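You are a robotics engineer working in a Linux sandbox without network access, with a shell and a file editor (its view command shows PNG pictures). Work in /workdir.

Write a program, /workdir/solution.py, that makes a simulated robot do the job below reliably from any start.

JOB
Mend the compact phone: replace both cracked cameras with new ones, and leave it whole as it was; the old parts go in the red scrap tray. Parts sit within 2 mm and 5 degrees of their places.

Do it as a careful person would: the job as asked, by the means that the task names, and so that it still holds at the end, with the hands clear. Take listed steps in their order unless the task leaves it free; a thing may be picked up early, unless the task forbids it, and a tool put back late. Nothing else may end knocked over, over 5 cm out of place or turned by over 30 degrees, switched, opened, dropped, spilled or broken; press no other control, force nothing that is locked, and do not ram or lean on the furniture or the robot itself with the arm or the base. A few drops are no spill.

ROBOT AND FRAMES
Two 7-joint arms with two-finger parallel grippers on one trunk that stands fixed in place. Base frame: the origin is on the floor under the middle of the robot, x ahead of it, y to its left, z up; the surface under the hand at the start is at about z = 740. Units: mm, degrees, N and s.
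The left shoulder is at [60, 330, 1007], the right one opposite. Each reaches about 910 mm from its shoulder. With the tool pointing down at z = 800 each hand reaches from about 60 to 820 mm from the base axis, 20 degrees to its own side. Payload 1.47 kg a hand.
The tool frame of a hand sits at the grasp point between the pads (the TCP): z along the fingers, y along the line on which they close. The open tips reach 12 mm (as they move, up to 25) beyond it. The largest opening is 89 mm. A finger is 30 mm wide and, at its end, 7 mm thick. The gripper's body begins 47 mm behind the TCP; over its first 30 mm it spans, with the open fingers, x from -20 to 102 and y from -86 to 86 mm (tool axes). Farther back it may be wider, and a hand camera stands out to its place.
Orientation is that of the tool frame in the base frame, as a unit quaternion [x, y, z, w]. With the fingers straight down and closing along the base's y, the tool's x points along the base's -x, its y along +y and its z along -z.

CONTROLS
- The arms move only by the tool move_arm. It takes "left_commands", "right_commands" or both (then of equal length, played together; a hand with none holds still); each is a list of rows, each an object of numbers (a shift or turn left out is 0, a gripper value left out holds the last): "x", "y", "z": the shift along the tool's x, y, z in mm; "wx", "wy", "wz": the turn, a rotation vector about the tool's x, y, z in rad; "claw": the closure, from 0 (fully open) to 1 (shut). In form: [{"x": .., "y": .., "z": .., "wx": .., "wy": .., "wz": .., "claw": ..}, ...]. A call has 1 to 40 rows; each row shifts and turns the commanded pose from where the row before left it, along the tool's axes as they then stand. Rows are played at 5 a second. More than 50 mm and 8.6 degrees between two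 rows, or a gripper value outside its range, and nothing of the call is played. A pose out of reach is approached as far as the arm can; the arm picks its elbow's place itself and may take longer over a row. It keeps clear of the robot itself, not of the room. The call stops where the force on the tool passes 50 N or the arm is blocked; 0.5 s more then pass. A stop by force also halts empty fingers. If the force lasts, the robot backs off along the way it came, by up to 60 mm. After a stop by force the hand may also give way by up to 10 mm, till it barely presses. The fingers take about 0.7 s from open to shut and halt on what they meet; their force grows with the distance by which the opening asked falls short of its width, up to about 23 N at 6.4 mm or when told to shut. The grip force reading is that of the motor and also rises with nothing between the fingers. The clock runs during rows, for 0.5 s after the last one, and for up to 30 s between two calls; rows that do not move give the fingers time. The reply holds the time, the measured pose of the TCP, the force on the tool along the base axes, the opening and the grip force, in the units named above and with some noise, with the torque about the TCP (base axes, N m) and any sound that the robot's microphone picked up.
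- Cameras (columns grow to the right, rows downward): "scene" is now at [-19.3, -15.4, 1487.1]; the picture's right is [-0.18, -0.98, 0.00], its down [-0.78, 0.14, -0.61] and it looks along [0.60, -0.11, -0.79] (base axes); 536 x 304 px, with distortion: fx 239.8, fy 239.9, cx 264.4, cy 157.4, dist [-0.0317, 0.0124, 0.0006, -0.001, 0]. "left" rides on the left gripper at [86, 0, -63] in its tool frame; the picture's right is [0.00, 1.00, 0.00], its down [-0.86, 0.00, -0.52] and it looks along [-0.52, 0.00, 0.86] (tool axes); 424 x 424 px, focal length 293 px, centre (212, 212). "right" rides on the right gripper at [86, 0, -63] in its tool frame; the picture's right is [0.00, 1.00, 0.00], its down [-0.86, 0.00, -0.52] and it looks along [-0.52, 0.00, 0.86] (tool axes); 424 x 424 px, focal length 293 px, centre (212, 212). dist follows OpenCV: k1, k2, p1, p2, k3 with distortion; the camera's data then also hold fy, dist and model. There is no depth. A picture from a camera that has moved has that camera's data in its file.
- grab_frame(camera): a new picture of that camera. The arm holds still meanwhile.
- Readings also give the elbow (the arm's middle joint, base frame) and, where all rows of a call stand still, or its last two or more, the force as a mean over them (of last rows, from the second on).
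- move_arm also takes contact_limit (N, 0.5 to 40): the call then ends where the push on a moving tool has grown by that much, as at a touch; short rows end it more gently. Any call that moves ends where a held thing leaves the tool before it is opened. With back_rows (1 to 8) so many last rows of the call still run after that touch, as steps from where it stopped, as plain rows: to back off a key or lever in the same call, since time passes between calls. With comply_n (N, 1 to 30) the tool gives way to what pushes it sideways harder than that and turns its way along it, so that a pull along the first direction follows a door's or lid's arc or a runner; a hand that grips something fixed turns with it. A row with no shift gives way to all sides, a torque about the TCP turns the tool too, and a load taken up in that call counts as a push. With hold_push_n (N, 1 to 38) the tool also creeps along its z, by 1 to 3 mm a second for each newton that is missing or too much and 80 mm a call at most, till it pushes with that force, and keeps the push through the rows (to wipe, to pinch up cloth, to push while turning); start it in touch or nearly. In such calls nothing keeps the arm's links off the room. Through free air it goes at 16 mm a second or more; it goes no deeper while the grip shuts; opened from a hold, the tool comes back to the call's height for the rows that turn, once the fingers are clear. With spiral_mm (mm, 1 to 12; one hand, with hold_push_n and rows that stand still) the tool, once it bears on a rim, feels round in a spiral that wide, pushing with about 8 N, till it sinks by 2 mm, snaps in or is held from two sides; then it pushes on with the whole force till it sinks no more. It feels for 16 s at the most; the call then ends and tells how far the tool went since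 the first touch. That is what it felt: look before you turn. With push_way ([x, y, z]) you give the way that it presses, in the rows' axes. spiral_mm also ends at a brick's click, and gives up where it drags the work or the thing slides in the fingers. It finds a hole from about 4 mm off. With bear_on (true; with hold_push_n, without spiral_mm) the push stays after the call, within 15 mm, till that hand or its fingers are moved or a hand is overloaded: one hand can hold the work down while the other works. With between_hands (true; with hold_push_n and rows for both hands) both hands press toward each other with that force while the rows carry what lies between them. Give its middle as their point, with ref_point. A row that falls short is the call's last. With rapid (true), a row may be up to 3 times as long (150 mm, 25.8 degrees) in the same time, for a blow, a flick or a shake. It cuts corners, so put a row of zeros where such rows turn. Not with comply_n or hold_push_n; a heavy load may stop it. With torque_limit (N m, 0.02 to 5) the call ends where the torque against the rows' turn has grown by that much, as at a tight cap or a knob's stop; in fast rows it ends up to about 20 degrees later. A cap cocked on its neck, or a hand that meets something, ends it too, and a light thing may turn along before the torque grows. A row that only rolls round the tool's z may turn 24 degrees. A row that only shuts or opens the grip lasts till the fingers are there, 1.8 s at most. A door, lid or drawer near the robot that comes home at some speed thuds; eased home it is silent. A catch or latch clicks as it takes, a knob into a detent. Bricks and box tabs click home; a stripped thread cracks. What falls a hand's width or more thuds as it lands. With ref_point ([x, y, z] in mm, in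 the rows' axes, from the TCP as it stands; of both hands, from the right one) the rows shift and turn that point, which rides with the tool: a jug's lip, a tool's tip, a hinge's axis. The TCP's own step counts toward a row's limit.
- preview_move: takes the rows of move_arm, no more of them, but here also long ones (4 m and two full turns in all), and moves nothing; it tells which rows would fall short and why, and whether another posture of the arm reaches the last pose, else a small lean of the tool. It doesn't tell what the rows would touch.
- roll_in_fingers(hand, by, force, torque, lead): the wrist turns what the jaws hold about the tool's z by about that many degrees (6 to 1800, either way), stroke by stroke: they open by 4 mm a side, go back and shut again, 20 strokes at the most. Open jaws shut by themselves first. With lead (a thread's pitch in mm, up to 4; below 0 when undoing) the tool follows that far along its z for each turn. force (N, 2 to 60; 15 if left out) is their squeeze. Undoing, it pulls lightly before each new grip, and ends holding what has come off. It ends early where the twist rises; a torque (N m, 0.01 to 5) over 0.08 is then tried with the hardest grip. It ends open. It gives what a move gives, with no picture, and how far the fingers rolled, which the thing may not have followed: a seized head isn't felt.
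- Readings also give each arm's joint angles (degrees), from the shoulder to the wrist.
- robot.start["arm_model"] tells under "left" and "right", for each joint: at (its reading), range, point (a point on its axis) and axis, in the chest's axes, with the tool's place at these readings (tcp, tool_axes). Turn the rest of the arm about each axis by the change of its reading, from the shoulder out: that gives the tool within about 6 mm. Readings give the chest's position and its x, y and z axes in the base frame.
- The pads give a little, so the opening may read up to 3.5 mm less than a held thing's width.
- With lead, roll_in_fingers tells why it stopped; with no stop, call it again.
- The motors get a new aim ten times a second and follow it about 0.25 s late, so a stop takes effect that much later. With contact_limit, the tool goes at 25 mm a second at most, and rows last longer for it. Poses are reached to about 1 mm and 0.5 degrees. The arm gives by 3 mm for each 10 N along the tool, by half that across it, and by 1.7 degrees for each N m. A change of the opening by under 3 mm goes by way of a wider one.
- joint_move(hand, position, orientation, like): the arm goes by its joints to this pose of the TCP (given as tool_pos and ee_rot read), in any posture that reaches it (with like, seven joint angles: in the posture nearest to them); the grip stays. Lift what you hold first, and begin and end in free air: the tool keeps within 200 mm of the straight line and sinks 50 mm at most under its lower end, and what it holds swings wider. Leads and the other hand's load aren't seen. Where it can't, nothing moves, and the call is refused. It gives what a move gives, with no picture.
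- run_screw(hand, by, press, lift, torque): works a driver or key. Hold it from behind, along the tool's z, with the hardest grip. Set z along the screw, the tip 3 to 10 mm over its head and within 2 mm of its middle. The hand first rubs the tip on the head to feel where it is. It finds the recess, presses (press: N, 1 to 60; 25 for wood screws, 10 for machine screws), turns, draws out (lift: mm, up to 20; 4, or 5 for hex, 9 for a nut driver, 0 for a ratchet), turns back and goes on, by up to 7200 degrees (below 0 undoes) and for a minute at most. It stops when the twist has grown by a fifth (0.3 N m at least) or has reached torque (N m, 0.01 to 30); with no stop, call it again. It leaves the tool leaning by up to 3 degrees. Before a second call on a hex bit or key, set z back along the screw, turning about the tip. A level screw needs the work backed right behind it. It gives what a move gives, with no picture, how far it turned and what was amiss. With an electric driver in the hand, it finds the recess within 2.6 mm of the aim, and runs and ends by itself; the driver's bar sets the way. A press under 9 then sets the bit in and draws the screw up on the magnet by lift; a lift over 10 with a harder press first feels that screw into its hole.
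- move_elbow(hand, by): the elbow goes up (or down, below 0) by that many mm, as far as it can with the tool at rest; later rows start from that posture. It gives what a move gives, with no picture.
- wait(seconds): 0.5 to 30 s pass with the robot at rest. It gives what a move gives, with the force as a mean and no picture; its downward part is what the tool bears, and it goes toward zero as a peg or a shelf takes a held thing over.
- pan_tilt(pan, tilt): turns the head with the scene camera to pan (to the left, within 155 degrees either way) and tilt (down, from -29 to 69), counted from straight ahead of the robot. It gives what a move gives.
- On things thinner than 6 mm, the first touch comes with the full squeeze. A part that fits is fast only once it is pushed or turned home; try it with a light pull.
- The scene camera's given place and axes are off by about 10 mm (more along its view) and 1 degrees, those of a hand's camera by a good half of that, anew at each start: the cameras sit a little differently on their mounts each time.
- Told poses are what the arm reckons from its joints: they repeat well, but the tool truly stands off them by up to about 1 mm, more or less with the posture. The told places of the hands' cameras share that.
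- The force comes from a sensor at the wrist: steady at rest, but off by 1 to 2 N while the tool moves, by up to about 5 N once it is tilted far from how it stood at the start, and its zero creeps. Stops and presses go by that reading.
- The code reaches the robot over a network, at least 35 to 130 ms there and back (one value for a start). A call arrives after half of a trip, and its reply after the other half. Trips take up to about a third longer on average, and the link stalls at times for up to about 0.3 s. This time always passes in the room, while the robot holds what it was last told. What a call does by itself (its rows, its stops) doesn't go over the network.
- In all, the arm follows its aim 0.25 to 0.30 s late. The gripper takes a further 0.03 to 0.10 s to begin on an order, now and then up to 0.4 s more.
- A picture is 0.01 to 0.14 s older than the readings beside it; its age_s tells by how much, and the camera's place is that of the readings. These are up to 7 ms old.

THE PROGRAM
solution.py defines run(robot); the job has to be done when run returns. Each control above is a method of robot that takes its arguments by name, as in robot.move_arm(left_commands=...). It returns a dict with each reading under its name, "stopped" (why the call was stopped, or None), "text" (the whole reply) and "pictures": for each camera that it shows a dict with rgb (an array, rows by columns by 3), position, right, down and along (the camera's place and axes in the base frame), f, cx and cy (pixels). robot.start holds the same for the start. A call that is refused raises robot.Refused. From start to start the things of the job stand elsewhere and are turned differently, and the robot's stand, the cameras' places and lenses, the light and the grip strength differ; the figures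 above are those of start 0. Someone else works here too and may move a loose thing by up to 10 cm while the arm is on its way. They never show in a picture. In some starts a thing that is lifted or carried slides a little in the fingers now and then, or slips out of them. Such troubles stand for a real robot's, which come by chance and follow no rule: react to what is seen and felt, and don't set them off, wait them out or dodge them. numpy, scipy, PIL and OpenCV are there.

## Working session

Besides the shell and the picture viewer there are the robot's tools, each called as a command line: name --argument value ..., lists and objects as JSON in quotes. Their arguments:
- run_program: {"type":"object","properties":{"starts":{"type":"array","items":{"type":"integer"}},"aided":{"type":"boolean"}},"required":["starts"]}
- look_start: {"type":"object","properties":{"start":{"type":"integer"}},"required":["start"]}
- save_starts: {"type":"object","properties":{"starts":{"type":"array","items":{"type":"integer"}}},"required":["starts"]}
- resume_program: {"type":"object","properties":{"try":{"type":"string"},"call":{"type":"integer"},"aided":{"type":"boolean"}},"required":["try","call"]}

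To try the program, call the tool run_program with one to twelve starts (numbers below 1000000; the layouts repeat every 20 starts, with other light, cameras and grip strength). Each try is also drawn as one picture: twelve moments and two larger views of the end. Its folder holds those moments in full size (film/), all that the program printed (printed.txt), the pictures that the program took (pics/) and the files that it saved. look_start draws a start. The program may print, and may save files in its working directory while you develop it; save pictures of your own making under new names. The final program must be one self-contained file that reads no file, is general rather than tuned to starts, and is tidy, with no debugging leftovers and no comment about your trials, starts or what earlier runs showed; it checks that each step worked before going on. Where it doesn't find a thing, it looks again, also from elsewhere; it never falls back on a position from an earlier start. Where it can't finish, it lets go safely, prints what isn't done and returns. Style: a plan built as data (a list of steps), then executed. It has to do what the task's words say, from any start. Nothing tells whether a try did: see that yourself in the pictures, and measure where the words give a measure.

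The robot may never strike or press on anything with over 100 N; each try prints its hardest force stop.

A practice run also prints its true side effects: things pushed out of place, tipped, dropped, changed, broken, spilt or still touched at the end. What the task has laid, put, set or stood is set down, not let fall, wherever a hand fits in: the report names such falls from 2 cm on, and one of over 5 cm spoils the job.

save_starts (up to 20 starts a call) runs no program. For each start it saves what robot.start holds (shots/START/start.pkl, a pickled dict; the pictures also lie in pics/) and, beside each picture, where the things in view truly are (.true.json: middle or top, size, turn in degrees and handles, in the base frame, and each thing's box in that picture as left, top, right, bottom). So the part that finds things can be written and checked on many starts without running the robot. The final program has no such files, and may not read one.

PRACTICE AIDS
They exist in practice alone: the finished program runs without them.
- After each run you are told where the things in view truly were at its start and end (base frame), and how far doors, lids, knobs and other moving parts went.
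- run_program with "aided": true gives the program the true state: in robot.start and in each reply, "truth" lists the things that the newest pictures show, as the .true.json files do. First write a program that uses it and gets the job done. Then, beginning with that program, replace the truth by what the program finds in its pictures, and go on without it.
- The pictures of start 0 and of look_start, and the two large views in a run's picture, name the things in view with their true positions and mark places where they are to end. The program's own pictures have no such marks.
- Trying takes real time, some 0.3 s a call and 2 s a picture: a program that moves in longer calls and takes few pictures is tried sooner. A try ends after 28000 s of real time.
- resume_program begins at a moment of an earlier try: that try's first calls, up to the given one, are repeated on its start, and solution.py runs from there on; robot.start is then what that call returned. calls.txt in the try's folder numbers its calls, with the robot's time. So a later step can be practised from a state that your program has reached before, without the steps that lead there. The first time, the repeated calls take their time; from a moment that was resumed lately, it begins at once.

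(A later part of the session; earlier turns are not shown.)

```bash
cd /workdir; cat src/s1_geometry.py src/s2_models.py
```

```text
"""Mend the compact phone: take off its covers, swap both cameras, close it again.

Everything is found in the pictures of the hand cameras: a drawing of each thing is
matched for a first guess, then its edges are fitted for the exact pose. Poses are
4 x 4 matrices in mm; angles are in degrees.
"""
import re
from contextlib import suppress
from dataclasses import dataclass
from functools import lru_cache
from itertools import product

import cv2
import numpy as np
from numpy.linalg import inv, norm
from scipy import fft
from scipy.spatial.transform import Rotation


# ---------------------------------------------------------------- poses

def rotation(vector):
    return Rotation.from_rotvec(np.radians(vector)).as_matrix()


def rotation_vector(turn):
    return np.degrees(Rotation.from_matrix(turn[:3, :3]).as_rotvec())


def frame(place=(0, 0, 0), yaw=0.0, turn=None):
    pose = np.eye(4)
    pose[:3, :3] = rotation([0, 0, yaw]) if turn is None else turn
    pose[:3, 3] = place
    return pose


def nudged(pose, change):
    """The pose shifted and turned about its own origin, along the outer axes."""
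    return frame(pose[:3, 3] + change[:3], turn=rotation(change[3:6]) @ pose[:3, :3])


def apply(pose, points):
    return np.asarray(points, float) @ pose[:3, :3].T + pose[:3, 3]


def heading(vector):
    return np.degrees(np.arctan2(vector[1], vector[0]))


def wrapped(angle):
    return (angle + 180) % 360 - 180


def tilt(pose):
    return np.degrees(np.arccos(np.clip(pose[2, 2], -1, 1)))


def grid(*axes):
    return np.array(list(product(*axes)), float)


def span(reach, step):
    return np.arange(-int(reach / step), int(reach / step) + 1) * step


# ---------------------------------------------------------------- shapes

def rect(x0, x1, y0, y1, radius=0.0):
    corners = np.array([(x1, y1), (x0, y1), (x0, y0), (x1, y0)], float)
    if not radius:
        return corners
    arc = np.linspace(0, np.pi / 2, 5 if radius > 3 else 2)
    return np.vstack([corner - radius * np.sign(corner - corners.mean(0))
                      + radius * np.c_[np.cos(arc + k * np.pi / 2), np.sin(arc + k * np.pi / 2)]
                      for k, corner in enumerate(corners)])


def disc(x, y, radius, corners=12):
    angle = (np.arange(corners) + 0.5) * 2 * np.pi / corners
    return [x, y] + radius * np.c_[np.cos(angle), np.sin(angle)]


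class Solid:
    """An upright prism, or a flat mark where both heights are equal.

    against: the colour expected next to its edges, if that is known.
    edges: which are fitted: 'outline', 'all' (creases too), 'top' or None.
    shiny: its steep faces mirror the ground.
    """

    def __init__(self, outline, low, high, colour, against=None, edges='outline', shiny=False):
        outline = np.asarray(outline, float)
        self.colour, self.edges, self.shiny, self.flat = np.array(colour, float), edges, shiny, low == high
        self.contrast = np.zeros(3)
        if against is not None:
            self.contrast = (self.colour - against) / norm(self.colour - against)
        self.low, self.high = (np.c_[outline, np.full(len(outline), z)] for z in (low, high))
        side = np.roll(outline, -1, 0) - outline
        self.walls = np.c_[side[:, 1], -side[:, 0], 0 * side[:, 0]] / norm(side, axis=1)[:, None]
        self.normals = np.vstack([self.walls, [0, 0, 1], [0, 0, -1]])
        self.offsets = np.r_[(self.walls * self.low).sum(1), high, -low]

    def faces(self, eye):
        """Corners and normal of each face that is turned to the eye."""
        count = len(self.low)
        for i in np.flatnonzero(self.normals @ eye > self.offsets):
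            j = (i + 1) % count
            if i == count or (i > count and not self.flat):
                yield (self.high if i == count else self.low), self.normals[i]
            elif not self.flat:
                yield np.array([self.low[i], self.low[j], self.high[j], self.high[i]]), self.normals[i]

    def shade(self, normal, ray, ground):
        """The colour of a face with that normal, seen along the ray; both in the base frame."""
        if self.shiny and ray[2] - 2 * (ray @ normal) * normal[2] < 0:
            return self.colour * ground / 190
        return self.colour * (1 if normal[2] > 0.6 else 0.75)

    def hides(self, points, eye):
        outside = points @ self.normals.T - self.offsets + 0.05
        leaving = (eye - points) @ self.normals.T
        cross = -outside / np.where(np.abs(leaving) < 1e-9, 1e-9, leaving)
        enters = np.where(leaving < 0, cross, 0).max(1)
        return np.maximum(enters, 0.002) < np.where(leaving >= 0, cross, 1).min(1)


class Model:
    """Solids, and points along their edges. Those of a `merged` one show only a common outline."""

    def __init__(self, solids, step=2.3, merged=False):
        self.solids, self.merged = solids, merged
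        self.corners = np.vstack([np.vstack([solid.low, solid.high]) for solid in solids])
        self.middle, radius = self.corners.mean(0), norm(self.corners[:, :2], axis=1).max()
        self.small, self.scale = radius < 20, min(1.5, 45 / radius)
        self.half = radius + 4 / self.scale
        up, rows = np.array([0.0, 0, 1]), []
        for k, solid in enumerate(solids):
            for i, wall in enumerate(solid.walls if solid.edges else []):
                j = (i + 1) % len(solid.low)
                lines = [(solid.high[i], solid.high[j], up, wall, solid.flat or solid.edges == 'all')]
                if not solid.flat and solid.edges != 'top':
                    lines += [(solid.low[i], solid.low[j], -up, wall, False),
                              (solid.low[j], solid.high[j], wall, solid.walls[j], False)]
                for a, b, first, second, crease in lines:
                    length = norm(b - a)
                    count = max(int(length / step + 0.4), int(length > 1))
                    out = wall if solid.flat else first + second
                    rows += [np.r_[a + (n + 0.5) / count * (b - a), (b - a) / length, out,
                                   first, second, solid.contrast, crease, k] for n in range(count)]
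        rows = np.array(rows)
        self.points, self.along, self.out, self.first, self.second, self.contrast = np.hsplit(rows[:, :18], 6)
        self.crease, self.owner = rows[:, 18] > 0, rows[:, 19]

    def seen(self, eye):
        """Indices of the edge points that can be seen from the eye."""
        first, second = (((eye - self.points) * face).sum(1) > 0 for face in (self.first, self.second))
        seen = np.where(self.crease, first, first != second) | (self.crease & second & (self.out[:, 2] != 0))
        tested = eye + 2 * (self.points + 0.1 * self.out - eye) if self.merged else self.points
        for k, solid in enumerate(self.solids):
            if not solid.flat:
                seen &= (self.owner == k) | ~solid.hides(tested, eye)
        return np.flatnonzero(seen)


# ---------------------------------------------------------------- the things
# Each has its origin at its foot. In the phone, -y is the end with the cameras.

MAT, TEAL, RED, BLUE = (75, 120, 100), (50, 130, 145), (150, 48, 42), (40, 70, 140)
WHITE, SILVER, GREY, SLATE, BLACK = (215, 215, 200), (160, 160, 158), (115, 115, 115), (68, 68, 72), (32, 32, 32)
GOLD, ORANGE, LENS = (170, 135, 60), (135, 88, 45), (60, 62, 90)
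TABLE = 740.3  # until it is measured
BOARD_TOP, POST_TOP, TRAY_FLOOR = 3.2, 10.7, 3.7
FULLY_OPEN = 89.0


def mark(outline, height, colour, against=None, edges='outline'):
    return Solid(outline, height, height, colour, against, edges)


def back_cover(foot):
    top = foot + 7.7
    return ([Solid(rect(-30, 30, -68, 68, 9), foot, top, TEAL, edges='top'),
             mark(disc(0, -52.15, 2.2), top, WHITE, TEAL)]
            + [mark(disc(x, -52.1, 7.22, 16), top + 1.5, SILVER, TEAL) for x in (-13, 13)]
            + [mark(disc(x, -52.1, 4.9), top + 1.5, SLATE, edges=None) for x in (-13, 13)]
            + [mark(rect(-9, 9, y - 0.42, y + 0.42), top, BLACK, TEAL) for y in (53.7, 55.7, 57.7)])


def camera_module(body, lens, against):
    return Model([Solid(rect(-6.5, 6.5, -6.5, 6.5), 0, 4.2, body, edges='all', shiny=True),
                  Solid(disc(0, 0, 4.35), 4.2, 8.15, BLACK, against),
                  mark(disc(0, 0, 3.0), 8.15, lens, edges=None),
                  Solid(rect(-3.05, 3.05, 6.3, 10.8), 1.9, 2.15, ORANGE, (89, 89, 89)),
                  Solid(rect(-4.5, 4.5, 10.6, 16.05), 0.9, 2.35, BLACK)], step=2.0)


BACK_COVER = Model(back_cover(0), step=2.7)
ANTENNA_COVER = Model([
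    Solid(rect(-22, 22, -19, 19), 0, 2.8, BLACK, edges=None),
    Solid(rect(-23, 23, -20.3, 19.7), 2.8, 4.3, BLACK, edges=None),
    mark(rect(-1.22, 1.22, -18.95, -4.5), 4.3, GOLD, BLACK),
    mark(rect(-19.3, -0.78, -2.85, 15.65), 4.3, SILVER, BLACK),
    mark([(3.8, 15.65), (3.8, 13.22), (16.88, 13.22), (16.88, -2.85), (19.31, -2.85), (19.31, 15.65)],
         4.3, GOLD, BLACK)])
FRESH_CAMERA = camera_module(SILVER, LENS, SILVER)
CRACKED_CAMERA = camera_module((55, 55, 58), GREY, None)
JIG = ([Solid(rect(-39, 39, -100, 100, 4), 0, 8, SLATE, edges=None)]
       + [Solid(rect(-21, 21, y - 8, y + 8), 8, 22, BLUE, edges=None) for y in (-76, 76)])
SHUT_PHONE = Model(JIG + back_cover(26.0), step=2.7)
BATTERY = Model([mark(rect(-23.15, 23.15, -31.2, 31.25, 1.2), 4.1, GREY, BLACK),
                 mark(rect(-16.03, 16.03, -25.4, 25.6, 1.2), 4.1, WHITE, GREY),
                 mark(rect(-12.8, -5.3, -21.1, -8.9), 4.1, GREY, WHITE),
                 mark(rect(-16, -10, -36.4, -31.3), 2.2, ORANGE, BLACK),
                 mark(rect(-17.5, -8.5, -42, -36.4), 0, BLACK, edges=None)])
LANDMARK = Model(BATTERY.solids[:2])
BOARD = Model([Solid(rect(-55, 55, -40, 40, 9), 0, BOARD_TOP, SILVER, MAT)]
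              + [Solid(rect(x - 5, x + 5, -5, 5), BOARD_TOP, POST_TOP, SILVER, edges=None) for x in (-25, 25)], step=5)
TRAY = Model([Solid(rect(-65, 65, -60, 60, 10), 0, 20, RED, MAT)], step=5)


def finger_reach(gap):
    """How far the fingertips stand out beyond the TCP."""
    return np.interp(gap, [0, 13, 20, 35, 50, 60, 70, 80, 89], [24.3, 24.7, 24.6, 24.0, 22.3, 20.5, 18.2, 15.1, 11.7])


@lru_cache(maxsize=None)
def fingers(gap):
    """Pads, their backs and the links behind them, in the tool frame."""
    end = finger_reach(gap)
    blocks = [(-14.3, 13.4, 0, 2, 30, 1.2, 'outline'), (-14, 15.85, 2, 7, 30, 2.0, 'outline'),
              (-12, 8.7, 7, 13.4, 30, 11.9, 'outline'), (-20, 20, -1, 18, 45, 27, None),
              (-20, 20, -1, 70, 65, 42, None)]
    return Model([Solid(rect(x0, x1, *sorted(side * (gap / 2 + y) for y in (y0, y1))),
                        end - top, end - bottom, BLACK, GREY, edges)
                  for side in (-1, 1) for x0, x1, y0, y1, top, bottom, edges in blocks], merged=True)
```

```bash
cd /workdir; cat src/s3_vision.py
```

```text
# ---------------------------------------------------------------- seeing

MOUNT = frame([86.15, 0, -62.65], turn=rotation([0, -31.18, 0]) @ rotation([0, 0, 90]))


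def sample(image, pixels, method=cv2.INTER_LINEAR):
    pixels = pixels.astype(np.float32)
    return cv2.remap(image, pixels[..., 0], pixels[..., 1], method)


def best_first(rated):
    return sorted(rated, key=lambda item: -item[0])


def paint(image, corners, colour):
    cv2.fillPoly(image, [np.round(np.clip(corners, -3000, 3000) * 16).astype(np.int32)], colour, shift=4)


class View:
    """A picture of a hand camera, with the pose of the tool and the opening at that moment."""

    def __init__(self, picture, tool_place, gap, mount):
        self.rgb = np.asarray(picture['rgb'], np.float32)
        self.focal, self.centre = picture['f'], np.array([picture['cx'], picture['cy']]) - 0.5
        axes = Rotation.from_matrix(np.array([picture[name] for name in ('right', 'down', 'along')]).T)
        self.tool = frame(tool_place, turn=axes.as_matrix() @ MOUNT[:3, :3].T)
        self.fingers = fingers(round(gap, 1))
        self.remount(mount)

    def remount(self, mount):
        self.mount, self.camera = mount, self.tool @ mount
        self.eye = self.camera[:3, 3]
        covered = np.zeros(self.rgb.shape[:2], np.uint8)
        for solid in self.fingers.solids:
            for corners, _ in solid.faces(mount[:3, 3]):
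                paint(covered, self.pixels(apply(inv(mount), corners)), 1)
        self.clear = 1 - cv2.dilate(covered, np.ones((5, 5))).astype(np.float32)

    def pixels(self, points):
        """Where points given in the camera's frame lie in the picture."""
        return self.centre + self.focal * points[..., :2] / np.maximum(points[..., 2:], 1)

    def edge_normals(self, model, chosen, pose):
        points = model.points[chosen]
        pixels, ahead, outside = (self.pixels(apply(pose, points + 0.1 * way))
                                  for way in (0, model.along[chosen], model.out[chosen]))
        normals = (ahead - pixels)[:, ::-1] * [1, -1]
        normals *= (np.sign(((outside - pixels) * normals).sum(1)) / (norm(normals, axis=1) + 1e-9))[:, None]
        return pixels, normals

    def plan(self, middle, height, half, scale):
        """The picture laid out on a level square (rows along x), and where that shows anything."""
        steps = span(half, 1 / scale)
        x, y = np.meshgrid(middle[0] + steps, middle[1] + steps, indexing='ij')
        pixels = self.pixels(apply(inv(self.camera), np.stack([x, y, 0 * x + height], -1)))
        shrink = self.focal / norm(self.eye - [middle[0], middle[1], height]) / scale
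        image = sample(cv2.GaussianBlur(self.rgb, (0, 0), max(0.4 * shrink, 0.3)), pixels)
        return image, sample(self.clear, pixels) > 0.99


def find_edges(view, model, pose, reach):
    """For the model at a pose in the camera's frame: its points in view, and the edges next to them."""
    chosen = model.seen(inv(pose)[:3, 3])
    pixels, normals = view.edge_normals(model, chosen, pose)
    inside = ((pixels > reach + 2) & (pixels < np.array(view.clear.shape[::-1]) - reach - 3)).all(1)
    if inside.any() and model is not view.fingers:
        inside &= sample(view.clear, pixels[None])[0] > 0.99
    chosen, pixels, normals = chosen[inside], pixels[inside], normals[inside]
    if not len(chosen):
        return chosen, pixels, normals, np.zeros(0)
    steps = span(reach + 1, 0.5)
    across = pixels[:, None] + steps[:, None] * normals[:, None]
    along = (normals[:, ::-1] * [1, -1])[:, None]
    profile = np.mean([sample(view.rgb, across + k * along, cv2.INTER_CUBIC) for k in (-1.2, 0, 1.2)], 0)
    strength = edge_strength(profile[:, :-2] - profile[:, 2:], model.contrast[chosen][:, None])
    before, middle, after, steps = strength[:, :-2], strength[:, 1:-1], strength[:, 2:], steps[2:-2]
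    peaks = ((middle >= before) & (middle > after)) * middle
    best = np.arange(len(chosen)), np.argmax(peaks * np.exp(-(steps / reach) ** 2), 1)
    bend = np.minimum(before[best] - 2 * middle[best] + after[best], -1e-6)
    offset = steps[best[1]] + 0.25 * np.clip((before[best] - after[best]) / bend, -1, 1)
    return chosen, pixels + offset[:, None] * normals, normals, np.clip((peaks[best] - 3) / 10, 0, 1)


def edge_strength(step, contrast):
    return np.where(contrast.any(-1), (step * contrast).sum(-1), norm(step, axis=-1))


def adjust(scene, spread, reaches=(4, 3, 2, 1.5, 1.5)):
    """scene(x) lists (view, model, pose in the camera's frame). Gives the x that fits the
    edges best, given its spread about zero, and for each item the share of edges that agree."""
    x, stiffness = np.zeros(len(spread)), np.asarray(spread, float) ** -2
    for reach in reaches:
        found = [find_edges(*item, reach) for item in scene(x)]
        trust = np.concatenate([edges[3] for edges in found])

        def misfit(values):
            return np.concatenate([((view.pixels(apply(pose, model.points[chosen])) - pixels) * normals).sum(1)
                                   for (view, model, pose), (chosen, pixels, normals, _) in zip(scene(values), found)])

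        start = misfit(x)
        slope = np.array([misfit(x + 1e-3 * unit) - start for unit in np.eye(len(x))]).T * 1e3
        change = np.zeros(len(x))
        for width in np.array([1, 0.5, 0.3, 0.25]) * reach:
            left = start + slope @ change
            weight = 4 * trust / (1 + (left / width) ** 2) ** 2
            change -= np.linalg.solve(slope.T @ (slope * weight[:, None]) + np.diag(stiffness),
                                      slope.T @ (weight * left) + stiffness * (x + change))
        x = x + change
    agreeing = np.split(trust * np.exp(-(misfit(x) / 0.85) ** 2), np.cumsum([len(edges[0]) for edges in found])[:-1])
    return x, [part.sum() / max(len(part), 25) for part in agreeing]


def fit(views, model, guess, spread, reaches=(4, 3, 2, 1.5, 1.5)):
    """The pose near the guess that fits these views, and the mean share of agreeing edges."""
    change, shares = adjust(lambda x: [(view, model, inv(view.camera) @ nudged(guess, x)) for view in views],
                            spread, reaches)
    return nudged(guess, change), float(np.mean(shares))


def outline_scores(view, model, poses):
    """How well the edges show at each of many similar poses, given in the camera's frame."""
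    usual = poses[len(poses) // 2]
    chosen = model.seen(inv(usual)[:3, 3])
    _, normals = view.edge_normals(model, chosen, usual)
    pixels = view.pixels(np.einsum('kij,nj->kni', poses[:, :3, :3], model.points[chosen]) + poses[:, None, :3, 3])
    image = 60 * np.log(cv2.GaussianBlur(view.rgb, (0, 0), 1.0) + 20)
    step = sample(image, pixels - 1.8 * normals) - sample(image, pixels + 1.8 * normals)
    shown = 1 if model is view.fingers else sample(view.clear, pixels)
    return (np.tanh(edge_strength(step, model.contrast[chosen]) / 40) * shown).mean(1)


def drawing(model, pose, eye, height, ground):
    """The model as View.plan would show it on a square about its origin, and how much of each pixel it covers."""
    size, local = len(span(model.half, 1 / model.scale)), apply(inv(pose), eye)
    image = np.full((3 * size, 3 * size, 4), [*ground, 0], np.uint8)
    solids = model.solids
    if model.small:
        solids = sorted(solids, key=lambda solid: -norm((solid.low + solid.high).mean(0) / 2 - local))
    for solid in solids:
        for corners, normal in solid.faces(local):
            rays = apply(pose, corners) - eye
            level = eye + rays * (height - eye[2]) / rays[:, 2:] - pose[:3, 3]
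            colour = solid.shade(pose[:3, :3] @ normal, rays[0], ground)
            paint(image, level[:, 1::-1] * 3 * model.scale + (3 * size - 1) / 2, [*colour, 255])
    image = cv2.resize(image, (size, size), interpolation=cv2.INTER_AREA).astype(np.float32)
    image = cv2.GaussianBlur(image, (0, 0), 0.6)
    return image[..., :3], image[..., 3] / 255


def tones(colours):
    """Colours on a scale on which light and shade count for less than hue."""
    return np.log(colours + 20) @ (np.eye(3, dtype=np.float32) - 0.2)


def hues(colours):
    logs = np.log(colours + 20)
    return logs - logs.mean(-1, keepdims=True)


def shows_red(view, place):
    image, shown = view.plan(place, place[2], 30, 0.5)
    return shown.any() and np.median(hues(image[shown]) @ [1, -1, 0]) > 0.35


def likeness(view, model, pose):
    """Correlation of the picture with the model's own colours, within its outline."""
    height = apply(pose, model.middle)[2]
    image, shown = view.plan(pose[:2, 3], height, model.half, model.scale)
    drawn, cover = drawing(model, pose, view.eye, height, np.median(image, axis=(0, 1)))
    inside = shown & (cover > 0.85)
    if inside.sum() <= 0.4 * cover.sum():
        return 0.0
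    seen, drawn = (tones(colours[inside]) - tones(colours[inside]).mean(0) for colours in (image, drawn))
    return max(float((seen * drawn).sum() / (norm(seen) * norm(drawn) + 1e-9)), 0.0)


def match(view, model, turns, middle, reach, floor):
    """Rated poses at which the model's drawing correlates with the picture: for each of the
    turns, lying at the floor's height, with its origin within reach of the middle."""
    height = floor + 0.6 * np.ptp(model.corners[:, 2])
    image, shown = view.plan(middle, height, reach + model.half, model.scale)
    if shown.mean() < 0.1:
        return []
    image[~shown] = ground = np.median(image[shown], axis=0)
    image, shape, found = tones(image) - tones(ground), [fft.next_fast_len(len(image), True)] * 2, []
    spectra = fft.rfft2(np.stack([*np.moveaxis(image, 2, 0), (image ** 2).sum(2)]), shape)
    for turn in turns:
        pose = frame([middle[0], middle[1], floor - (model.corners @ turn[2]).min()], turn=turn)
        drawn, cover = drawing(model, pose, view.eye, height, ground)
        mask = cv2.dilate(np.float32(cover > 0.2), np.ones([5 if model.small else 21] * 2))
        drawn = (tones(drawn) - tones(drawn[mask > 0]).mean(0)) * mask[..., None]
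        kernels = fft.rfft2(np.stack([*np.moveaxis(drawn, 2, 0), mask]), shape).conj()
        count = len(image) - len(mask) + 1
        sums = fft.irfft2([*(spectra * kernels[3]), (spectra * kernels)[:3].sum(0)], shape)[:, :count, :count]
        spread = sums[3] - (sums[:3] ** 2).sum(0) / mask.sum() + 0.001 * mask.sum()
        scores = sums[4] / (norm(drawn) * np.sqrt(spread))
        peaks = np.argwhere(scores == cv2.dilate(scores, np.ones((15, 15))))
        found += [(scores[tuple(peak)], frame([*(peak - (count - 1) / 2) / model.scale, 0]) @ pose)
                  for peak in peaks[np.argsort(-scores[tuple(peaks.T)])[:4]]]
    return best_first(found)


def differences(before, after, middle, height):
    """Points at that height where two views from one place differ, the largest difference first."""
    half, scale = 280, 0.7
    (old, seen), (new, shown) = (view.plan(middle, height, half, scale) for view in (before, after))
    change = cv2.GaussianBlur(np.log(new + 20) - np.log(old + 20), (0, 0), 1.0)
    change = norm(change - np.median(change[seen & shown], axis=0), axis=-1)
    changed = cv2.morphologyEx(np.uint8(seen & shown & (change > 0.25)), cv2.MORPH_CLOSE, np.ones((7, 7)))
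    _, _, stats, centres = cv2.connectedComponentsWithStats(changed)
    return [np.r_[middle[:2] - half + centre[::-1] / scale, height]
            for area, centre in best_first(zip(stats[1:, cv2.CC_STAT_AREA], centres[1:])) if area > 15]


def calibrate_fingers(view):
    """The camera's mount as the fingers in its picture tell it."""
    shifts = grid(span(15, 1.0), span(15, 1.0), span(18, 3.0))
    scores = outline_scores(view, view.fingers, np.array([frame(-shift) @ inv(MOUNT) for shift in shifts]))
    rough = MOUNT @ frame(shifts[scores.argmax()])
    change, _ = adjust(lambda x: [(view, view.fingers, inv(nudged(rough, x)))], [5, 5, 5, 0.4, 0.4, 0.4])
    return nudged(rough, change)


def calibrate(views, mount, phone):
    """Mount and phone together, from the fingers and the shut phone in these views."""
    def scene(x):
        camera, items = nudged(mount, x[:6]), []
        for view, error in zip(views, x[12:].reshape(-1, 3)):
            items += [(view, view.fingers, inv(camera)),
                      (view, SHUT_PHONE, inv(frame(error) @ view.tool @ camera) @ nudged(phone, x[6:12]))]
        return items

    change, shares = adjust(scene, [5, 5, 5, 1, 1, 1, 5, 5, 3, 0.02, 0.02, 3] + [0.2] * 3 * len(views))
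    return nudged(mount, change[:6]), nudged(phone, change[6:12]), min(shares)
```

```bash
cd /workdir; cat src/s4_arm.py
```

```text
# ---------------------------------------------------------------- the arms

TRAVEL, CLEARANCE = 66.0, 39.0  # of the TCP and of its load over the table: clear of the phone, yet low


class Setback(Exception):
    """Something did not work out; the step may be tried again."""
    weight = 1


class Lost(Setback):
    """A thing was looked for everywhere."""
    weight = 4


def require(condition, complaint):
    if not condition:
        raise Setback(complaint)


def hand(place, yaw=0.0, lean=(0, 0)):
    """A tool pose. At yaw 0 the fingers close along x and the camera is on their +y side."""
    return frame(place, turn=rotation([*lean, 0]) @ rotation([0, 0, yaw - 90]) @ np.diag([-1.0, 1, -1]))


def stance_pose(stance):
    return hand(stance[:3], stance[5], stance[3:5])


def raised(pose, by):
    return frame([0, 0, by]) @ pose


def lowest(model, pose):
    return apply(pose, model.corners)[:, 2].min()


class Arm:
    """One arm with its camera. It keeps its commanded pose as a stance: place, lean and yaw."""

    def __init__(self, robot, side, sounds):
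        self.robot, self.side, self.sounds, self.reading = robot, side, sounds, dict(robot.start)
        self.outward, self.easy_turn = (1, 282) if side == 'left' else (-1, -102)
        self.shoulder = np.array([60.0, 330 * self.outward, 1007])
        self.home = hand([330, 430 * self.outward, 1050], 90 + 45 * self.outward)
        self.table, self.part, self.held, self.watched = TABLE, None, None, (None,)
        self.aim = self.stance(self.tool)
        wound = self.bearing(self.aim) + self.easy_turn + self.outward * self.joints[6]
        self.aim[5] = wound + wrapped(self.aim[5] - wound)
        self.first_view = View(robot.start['pictures'][side], self.tool[:3, 3], self.gap, MOUNT)
        self.mount = calibrate_fingers(self.first_view)
        self.first_view.remount(self.mount)

    @property
    def tool(self):
        return frame(self.reading[f'{self.side}_tool_pos'],
                     turn=Rotation.from_quat(self.reading[f'{self.side}_ee_rot']).as_matrix())

    @property
    def gap(self):
        return float(self.reading[f'{self.side}_finger_gap'])

    @property
    def joints(self):
        return list(self.reading[f'{self.side}_joint angles'])

    @property
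    def push(self):
        return self.reading[f'{self.side}_wrist_force'][2]

    def bearing(self, place):
        return heading(place[:2] - self.shoulder[:2])

    def stance(self, pose):
        axis = np.cross(pose[:3, 2], [0, 0, 1])
        lean = axis / max(norm(axis), 1e-9) * (180 - tilt(pose))
        yaw, easiest = heading(rotation(-lean) @ pose[:3, 0]) - 90, self.bearing(pose[:3, 3]) + self.easy_turn
        return np.r_[pose[:3, 3], lean[:2], easiest + wrapped(yaw - easiest)]

    def turns_to(self, pose):
        return abs(self.stance(pose)[5] - self.bearing(pose[:3, 3]) - self.easy_turn) < 156

    def reaches(self, pose, spare=0):
        wrist = pose[:3, 3] - 247 * pose[:3, 2] - self.shoulder
        along = wrist @ pose[:3, 2]
        return np.hypot(along, norm(wrist - along * pose[:3, 2]) - 76) < 648 - spare

    def leaning(self, place, yaw, angle):
        """The tool pose whose fingers point away from the shoulder by that angle."""
        return hand(place, yaw, (rotation([0, 0, self.bearing(place)]) @ [0, -angle, 0])[:2])

    def call(self, control, **arguments):
        reply = control(**arguments)
        self.reading.update(reply)
        for line in re.findall(r'^heard.*', reply['text'], re.MULTILINE):
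            self.sounds += re.findall(r'snap|pop', line)
        return reply

    def play(self, rows, **options):
        """True if all rows were played."""
        return not self.call(self.robot.move_arm, **{f'{self.side}_commands': rows}, **options)['stopped']

    def check_load(self):
        if self.part:
            part, part.pose = self.part, self.tool @ self.held
            if self.gap < 1:
                self.part, part.fallen, part.doubtful = None, True, True
                raise Setback(f'the {part.name} slipped out of the fingers')

    def move(self, goal, step=40.0, gap=None, rest=0, touch=None):
        """Goes straight to the goal. With touch (N) it stops at such a contact, and tells if it did."""
        start, end = self.aim, self.stance(goal)
        count = int(np.ceil(max(norm(end[:3] - start[:3]) / step, norm(end[3:] - start[3:]) / 7.5, 1)))
        path = [stance_pose(stance) for stance in np.linspace(start, end, count + 1)]
        rows = [dict(zip(('x', 'y', 'z', 'wx', 'wy', 'wz'), [*way[:3, 3], *np.radians(rotation_vector(way))]))
                for way in (inv(a) @ b for a, b in zip(path, path[1:]))] + [{}] * rest
        if gap is not None:
            rows[0]['claw'] = 1 - gap / FULLY_OPEN
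        options = {'contact_limit': touch} if touch else {}
        played = all(self.play(rows[i:i + 40], **options) for i in range(0, len(rows), 40))
        reached = self.stance(self.tool)
        reached[5] = (start[5] + end[5]) / 2 + wrapped(reached[5] - (start[5] + end[5]) / 2)
        self.aim = end if played and np.abs(reached - end).max() < (12 if touch else 4) else reached
        if touch and not played and norm((reached - end)[:2]) < 2:
            self.aim = np.r_[end[:2], reached[2], end[3:]]
        self.check_load()
        require(played or touch, 'the arm was stopped on its way')
        return not played

    def lift_needed(self, pose):
        """How far that pose is below the height for travel."""
        load = lowest(self.part.model, pose @ self.held) if self.part else np.inf
        return self.table + max(TRAVEL - pose[2, 3], CLEARANCE - load)

    def rise(self):
        pose = stance_pose(self.aim)
        if self.lift_needed(pose) > 1:
            self.move(raised(pose, self.lift_needed(pose)), step=12)

    def head_for(self, goal, gap=None, rest=0):
        """Goes over to the goal as far as it can, but no lower than the height for travel."""
        self.rise()
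        swung_round = abs(self.joints[0] + self.outward * self.bearing(self.aim)) > 80
        if not self.part and (swung_round or self.joints[3] < 10):
            self.unfold()
        self.move(raised(goal, max(self.lift_needed(goal), 0)), 25 if self.part else 40, gap, rest)

    def travel(self, goal, gap=None, rest=0):
        self.head_for(goal, gap, rest)
        require(norm((self.tool - goal)[:2, 3]) < 5, 'the hand does not get to its place')

    def by_joints(self, pose, posture):
        self.call(self.robot.joint_move, hand=self.side, position=pose[:3, 3].tolist(),
                  orientation=Rotation.from_matrix(pose[:3, :3]).as_quat().tolist(), like=posture)

    def unfold(self):
        """Takes up a posture with the elbow up, from which the whole workplace is reached."""
        ready = hand([520, 300 * self.outward, 980])
        with suppress(self.robot.Refused):
            self.by_joints(ready, [0, 15, 0, 90, 0, 75, 90 * self.outward])
            self.aim = self.stance(ready)

    def settle(self):
        """Takes out the small drift that stopped moves leave between the aim and the tool."""
        self.by_joints(stance_pose(self.aim), self.joints)
        self.check_load()

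    def feel_down(self, goal, beyond, step=0.7):
        """Lowers the tool till it touches, at most so far beyond the goal. Gives its height over the goal."""
        if not self.move(raised(goal, min(4, self.aim[2] - goal[2, 3])), step=3, touch=3):
            self.move(raised(goal, -beyond), step=step, touch=2)
        return self.tool[2, 3] - goal[2, 3]

    def set_gap(self, gap):
        self.play([{'claw': max(1 - gap / FULLY_OPEN, 0)}, {}])

    def release(self, gap):
        self.part.fallen, self.part = False, None
        self.set_gap(gap)
        self.rise()

    def view(self):
        picture = self.call(self.robot.grab_frame, camera=self.side)['pictures'][self.side]
        return View(picture, self.tool[:3, 3], self.gap, self.mount)

    def look(self, target, yaw, distance, gap=FULLY_OPEN):
        """A view of the target; the hand leans and stands back if it is far away."""
        for angle, back in [(angle, 0) for angle in range(0, 36, 5)] + [(35, back) for back in range(20, 400, 20)]:
            pose = self.leaning(target, yaw, angle)
            pose[:3, 3] -= pose[:3, :3] @ apply(self.mount, [0, 0, distance])
            pose[:3, 3] -= rotation([0, 0, self.bearing(target)]) @ [back, 0, 0]
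            pose[2, 3] = max(pose[2, 3], self.table + TRAVEL + angle)
            if self.reaches(pose, 10):
                break
        self.head_for(pose, gap, rest=2)
        return self.view()
```

```bash
cd /workdir; sed -n 1,340p src/s5_job.py
```

```text
# ---------------------------------------------------------------- the job

LYING = [3, 3, 0.3, 0.05, 0.05, 5]  # how far a pose may be off its guess: shifts, then turns
FREE, LOOSE = [3, 3, 1, 4, 4, 5], [6, 6, 6, 10, 10, 5]
FLOORS = (0, BOARD_TOP, 8, POST_TOP, 15, 21, 26, 30.6)  # what a part may lie on, over the table
LIKELY, CONVINCING, CERTAIN, BEYOND_DOUBT = 0.44, 0.6, 0.68, 0.76  # ratings of a fit
ATTEMPTS = 10


@dataclass(eq=False)
class Thing:
    name: str
    model: Model
    pose: np.ndarray = None  # where it was last seen
    doubtful: bool = False  # it has to be measured from two sides
    fallen: bool = False  # it has slipped out of the fingers


@dataclass(eq=False)
class Part(Thing):
    seat: tuple = None  # of its origin, in the phone
    grip: tuple = None  # of the TCP, in the part
    width: float = 0
    room: float = 0  # by which the fingers may open wider than that in the phone
    button: tuple = None  # where it is pressed home
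    fast: bool = False  # snapped into the phone, to stay there


def camera(name, model, x):
    return Part(name, model, seat=(x, -52.72, 25.7), grip=(0, 0, 26.0), width=13, room=6, button=(0, 0, 9.0))


def rate(views, model, guess, spread):
    """How sure it is that these views show the model near the guess, and its pose."""
    pose, share = fit(views, model, guess, spread)
    if model.small:
        return np.sqrt(share * np.mean([likeness(view, model, pose) for view in views])), pose
    if model is TRAY and not any(shows_red(view, pose[:3, 3]) for view in views):
        return 0.0, pose
    return share ** (0.5 if model in (BOARD, TRAY) else 1.5), pose


def resting(model, pose, floor):
    """The pose, set in the nearest way in which the thing can lie on that floor."""
    way = max((way for ways in attitudes(model) for way in ways), key=lambda way: way[2] @ pose[2, :3])
    spin = pose[:3, :3] @ way.T
    level = frame(pose[:3, 3], turn=rotation([0, 0, heading(spin[:2, 0] + [spin[1, 1], -spin[0, 1]])]) @ way)
    return raised(level, floor - lowest(model, level))


def misplacement(model, pose, other):
    """How far, sideways, the model's corners at one pose are from those at the other."""
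    return norm((apply(pose, model.corners) - apply(other, model.corners))[:, :2], axis=1).max()


def alike(pose, other):
    return norm((pose - other)[:3, 3]) < 3 and norm(rotation_vector(inv(pose) @ other)) < 12


def attitudes(model):
    """The ways in which a thing may lie: the usual one, then the others."""
    yield [np.eye(3)]
    if model.small:
        yield [rotation(turn) for turn in ([0, 90, 0], [0, -90, 0], [0, 118, 0], [0, -118, 0],
                                           [90, 0, 0], [118, 0, 0], [180, 0, 0])]
    elif model in (BACK_COVER, ANTENNA_COVER, BATTERY):
        yield [rotation(angle * axis) for axis in np.eye(3)[:2] for angle in span(48, 12) if angle]


def level_frame(pose):
    """A level frame at a camera, with y to the side that is to be lifted if the camera is not upright."""
    side = pose[:3, 2] if 45 < tilt(pose) < 150 else pose[:3, 1]
    return frame(pose[:3, 3], heading(side) - 90)


def body_grip(part, yaw):
    level = level_frame(part.pose) @ frame(yaw=yaw)
    corners = apply(inv(level) @ part.pose, part.model.corners)
    low, high, body = corners.min(0), corners.max(0), apply(inv(level) @ part.pose, [0, 0, 2.1])
    return level @ hand([(low[0] + high[0]) / 2, body[1], low[2] + part.grip[2]]), high[0] - low[0]


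def edge_grips(part):
    """Upright grips on two edges of a cover that face each other on the level, at several places along them."""
    for along, shift, yaw in product((0, 8, -8, 15, -15), (0, 9, -9), range(0, 360, 90)):
        grip, width = body_grip(part, yaw)
        if width < 70 and abs(grip[:3, 1] @ part.pose[:3, 2]) < 0.3:
            point = part.pose[:3, 3] + along * np.cross(grip[:3, 1], part.pose[:3, 2])
            grip[:3, 3] = *point[:2], max(grip[2, 3], point[2] + finger_reach(width) - 5)
            yield grip @ frame([shift, 0, 0]), width


def cover_grips(part):
    pose = frame(part.pose[:3, 3], heading(part.pose[:3, 0])) if tilt(part.pose) < 3 else part.pose
    along = [part.grip[1], *np.outer((0.35, 0.6, 0.78), (1, -1)).ravel() * part.model.half]
    square = [(pose @ hand([0, y, part.grip[2]], yaw), part.width) for y in along for yaw in (0, 180) if tilt(pose) < 42]
    upright = list(edge_grips(part))
    return upright if upright and tilt(pose) > 20 else square + upright


def barrel_grip(part, yaw):
    return level_frame(part.pose) @ hand(np.add(part.grip, [0, 0, 3.2]), yaw), 8.7


def grips(part, seated):
    """Tool poses for taking the part as it lies, the best first, each with the width between the pads."""
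    if not part.model.small:
        return cover_grips(part)
    barrel = [barrel_grip(part, yaw) for yaw in range(0, 360, 45)]
    if seated:
        return barrel
    if tilt(part.pose) < 45:
        plain, shifts = [body_grip(part, yaw) for yaw in (0, 180)] + barrel, (0, 9, -9)
    else:
        plain, shifts = [body_grip(part, yaw) for yaw in (0, 180, 90, -90)], (9, 0, -9)
    tip = finger_reach(13)
    on_corner = [frame([0, 0, tip], turn=rotation([0, lean, 0])) @ frame([13, 0, -tip]) for lean in (12, 24, 36)]
    return ([(grip @ frame([shift, 0, 0]), width) for grip, width in plain for shift in shifts]
            + [(grip @ leaned, width) for leaned in on_corner for grip, width in plain])


class Job:
    def __init__(self, robot):
        self.sounds, self.freed, self.failed_grips = [], 0, []
        self.right, self.left = self.arms = [Arm(robot, side, self.sounds) for side in ('right', 'left')]
        self.arm, self.table, self.overview, self.undisturbed = self.left, TABLE, None, True
        self.phone = Thing('phone', SHUT_PHONE)
        self.board, self.tray = Thing('spares board', BOARD), Thing('scrap tray', TRAY)
        self.back = Part('back cover', BACK_COVER, seat=(0, 0, 26.0), grip=(0, -5, 22.9),
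                         width=60, room=12, button=(0, -8, 7.7))
        self.antenna = Part('antenna cover', ANTENNA_COVER, seat=(0, -41, 27.1), grip=(0, 0, 24.3),
                            width=46, room=8, button=(0, 4, 4.3))
        self.battery = Part('battery', BATTERY, seat=(0, 13.6, 26.5), grip=(0, -6, 24.9),
                            width=46.3, room=7, button=(0, -6, 4.1), fast=True)
        self.cracked = [camera('cracked camera', CRACKED_CAMERA, x) for x in (-13, 13)]
        self.fresh = [camera('new camera', FRESH_CAMERA, x) for x in (13, -13)]
        self.parts = [self.back, self.antenna, self.battery, *self.cracked, *self.fresh]
        self.things = [self.phone, self.board, self.tray, *self.parts]

    def use(self, arm):
        if arm is not self.arm:
            self.arm.travel(self.arm.home)
            self.arm = arm
            arm.unfold()

    def others(self, part):
        return [thing for thing in self.things if thing is not part and thing.pose is not None]

    def seat(self, part):
        return self.phone.pose @ frame(part.seat)

    def snapped(self):
        """Whether a catch was heard to take, and not to let go again."""
        return self.sounds[-1:] == ['snap']

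    def jolted(self):
        """Whether, since this was last asked, more catches let go than were meant to."""
        loosened = self.sounds.count('pop') - self.sounds.count('snap') > self.freed
        self.sounds.clear()
        self.freed = 0
        if loosened:
            self.undisturbed = False
            for part in self.parts:
                part.fast = False
        return loosened

    def doubt(self):
        for thing in self.things:
            thing.doubtful = True

    # ------------------------------------------------------------ finding

    def mistaken(self, thing, pose):
        """Whether another camera is known to be at that place."""
        return thing.model.small and any(
            other is not thing and other.model.small and other.pose is not None
            and norm(other.pose[:2, 3] - pose[:2, 3]) < 10 for other in self.parts)

    def may_lie(self, thing, place, floor):
        """Whether the thing can lie at that place on something of that height."""
        if not thing.model.small:
            return floor == 0 or isinstance(thing, Part)
        return floor > 20 if self.over_phone(place, -13) else floor <= POST_TOP or self.over_phone(place, 5)

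    def sightings(self, view, thing, middle, reach):
        """Rated poses at which the view may show the thing, within reach of the middle."""
        model, rated = thing.model, []
        tile = min(reach, 40 if model.small else 120 if isinstance(thing, Part) else reach)
        for ways in attitudes(model):
            yaws = range(0, 360, 15 if model.small else 10)
            if len(ways) > 1 and not model.small:
                yaws = heading(thing.pose[:3, 0]) + span(50, 10)
            turns = [rotation([0, 0, yaw]) @ way for way in ways for yaw in yaws]
            found = []
            for centre in middle[:2] + grid(*[span(reach + tile - 1, 2 * tile)] * 2):
                floors = [0]
                if isinstance(thing, Part):
                    floors = [4, 27] if self.over_phone(centre, tile + 10) else [4]
                for floor in floors:
                    found += [item for item in match(view, model, turns, centre, tile, self.table + floor)[:40]
                              if not self.mistaken(thing, item[1])][:12]
            rated = best_first(rated + [rate([view], model, pose, [5, 5, 3, 0.1, 0.1, 6])
                                        for _, pose in best_first(found)[:40 if model.small else 6]])
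            if (rated and rated[0][0] > CERTAIN) or (reach > 50 and not model.small):
                break
        return rated

    def glance(self, thing, views):
        """Makes a first guess at where a large thing is."""
        rated = [item for view in views for item in self.sightings(view, thing, np.array([620, 0]), 380)]
        for score, pose in best_first(rated)[:1]:
            if score > LIKELY:
                thing.pose, thing.doubtful = resting(thing.model, pose, self.table), True

    def viewpoints(self, thing):
        """Where to look for a thing: at and around its last place, then all over the workplace."""
        far = 160 + 1.5 * thing.model.half
        hints = [thing, *self.fresh, self.board] if thing in self.fresh else [thing]
        for hint in [hint for hint in hints if hint.pose is not None][:1]:
            for yaw, distance in ((0, far), (0, far + 70), (50, far + 30), (-170, far + 30)):
                yield hint.pose[:3, 3], yaw, distance
        middle = self.phone.pose[:3, 3] if self.overview else np.array([600, -50, TABLE])
        for yaw in (0, -170):
            for x, y in grid((-20, -160), (0, -170, 170, -330, 330)):
                yield middle + [x, y, 0], yaw, far + 70

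    def inspect(self, thing, sighting, yaw):
        """Looks at a sighting from two sides. Gives how sure it is that the thing is there, and its pose."""
        model, target = thing.model, apply(sighting, thing.model.middle)
        second = yaw + 50 if self.arm.turns_to(hand(target, yaw + 50)) else yaw - 45
        views = [self.arm.look(target, turn, 135 + 0.4 * model.half) for turn in (yaw, second)]
        rated = []
        for view in views if thing.fallen else views[:1]:
            for _, guess in self.sightings(view, thing, sighting[:3, 3], 22 if model.small else 45)[:4]:
                ray = apply(guess, model.middle) - view.eye
                for floor in FLOORS:
                    moved = frame(ray * (self.table + floor - lowest(model, guess)) / ray[2]) @ guess
                    if self.may_lie(thing, apply(moved, model.middle), floor):
                        rated.append(rate(views, model, moved, LYING))
        if not rated:
            return 0, sighting
        score, pose = best_first(rated)[0]
        if isinstance(thing, Part):
            guesses = [guess for _, guess in best_first(rated)[:6]]
            if model is BACK_COVER:
                guesses += [fit(views, model, guess, LOOSE, reaches=(16, 12, 9, 6))[0] for guess in guesses]
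            leaning = best_first([rate(views, model, guess, FREE) for guess in guesses])[0]
            if leaning[0] > score + 0.04:
                score, pose = leaning
        twin = {FRESH_CAMERA: CRACKED_CAMERA, CRACKED_CAMERA: FRESH_CAMERA}.get(model)
        if self.mistaken(thing, pose) or (twin and rate(views, twin, pose, LYING)[0] > score):
            return 0, pose
        return score, pose

    def confirm(self, thing, sightings, yaw=0, enough=CONVINCING):
        """Takes the best of these sightings for the thing, if it is good enough."""
        best = enough
        for sighting in sightings:
            score, pose = self.inspect(thing, sighting, yaw)
            if score > best:
                best, thing.pose, thing.doubtful = score, pose, False
            if best > BEYOND_DOUBT:
                break
        return best > enough

    def watch(self, part):
        """Keeps a picture of the way that the part is to be carried, to find it by should it fall."""
        middle = (part.pose + (self.tray.pose if part in self.cracked else self.seat(part)))[:3, 3] / 2
        self.arm.watched = part, middle, self.arm.look(middle, 0, 340)

    def traceable(self, thing):
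        return thing.fallen and self.arm.watched[0] is thing

    def changes(self):
        """Places at which something has come or gone since that picture."""
        part, middle, before = self.arm.watched
        after = self.arm.look(middle, 0, 340)
        points = differences(before, after, middle, self.table + 6)
        for point in [point for point in points if norm((point - part.pose[:3, 3])[:2]) < 170][:4]:
            on_phone = point + (after.eye - point) * 26 / (after.eye - point)[2]
            yield frame(on_phone if self.over_phone(on_phone, -8) else point)

    def search(self, thing):
        if self.traceable(thing) and self.confirm(thing, self.changes(), enough=LIKELY):
            return
        for target, yaw, distance in self.viewpoints(thing):
            view = self.arm.look(target, yaw, distance)
            checked = []
            for score, pose in self.sightings(view, thing, target, 120 if thing.model.small else 200):
                if score > LIKELY and len(checked) < 3 and all(norm(pose[:2, 3] - place) > 15 for place in checked):
                    if self.confirm(thing, [pose], yaw):
                        return
                    checked.append(pose[:2, 3])
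        raise Lost(f'the {thing.name} was not found')

    def recheck(self, view, thing):
        """Measures the thing again; true if it is still about where it was."""
        model, last = thing.model, thing.pose
        turns = [rotation([0, 0, yaw]) @ last[:3, :3] for yaw in span(12, 6)]
        guesses = [last] + [pose for _, pose in match(view, model, turns, last[:3, 3], 6, lowest(model, last))[:1]]
        score, pose = best_first([rate([view], model, guess, LYING) for guess in guesses])[0]
        if score < (LIKELY if model.small else CONVINCING):
            return False
        if model.small and score < CONVINCING and any(
                rival > score + 0.05 and norm(rotation_vector(inv(pose) @ other)) > 20
                for rival, other in self.sightings(view, thing, last[:3, 3], 12)):
            return False
        thing.pose = pose
        return True

    def locate(self, thing):
        model = thing.model
        if thing.pose is None or self.traceable(thing):
            self.search(thing)
        elif not (thing.doubtful and self.confirm(thing, [thing.pose])):
            if not self.recheck(self.arm.look(apply(thing.pose, model.middle), 0, 135 + 0.6 * model.half), thing):
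                self.search(thing)

    def over_phone(self, place, margin):
        local = apply(inv(self.phone.pose), [place[0], place[1], self.table])
        return abs(local[0]) < 39 + margin and abs(local[1]) < 100 + margin

    def clear_of_phone(self, part):
        return not any(self.over_phone(corner, 2) for corner in apply(part.pose, part.model.corners))

    def in_tray(self, part):
        return self.tray.pose is not None and (
            np.abs(apply(inv(self.tray.pose) @ part.pose, part.model.middle)) < [62, 57, 20]).all()

    def clearing(self, part, arms, shunned):
        """The nearest bare place on the mat for the part and the fingers, within reach of the arms."""
        middle, half, scale = self.phone.pose[:3, 3] + [-110, 20, 0], 200, 0.5
        image, shown = self.overview.plan(middle, self.table, half, scale)
        image = cv2.GaussianBlur(image, (0, 0), 1.0)
        taken = (~shown | (norm(hues(image) - np.median(hues(image[shown]), axis=0), axis=-1) > 0.12)
                 | (norm(np.gradient(np.log(image + 20).mean(-1)), axis=0) > 0.04)).astype(np.uint8)
        for thing in self.others(part):
            corners = (apply(thing.pose, thing.model.corners)[:, :2] - middle[:2] + half) * scale
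            paint(taken, cv2.convexHull(corners[:, ::-1].astype(np.float32))[:, 0], 1)
        needed = 2 * (np.abs(part.model.corners[:, :2]).max(0) + [30, 18]) * scale
```

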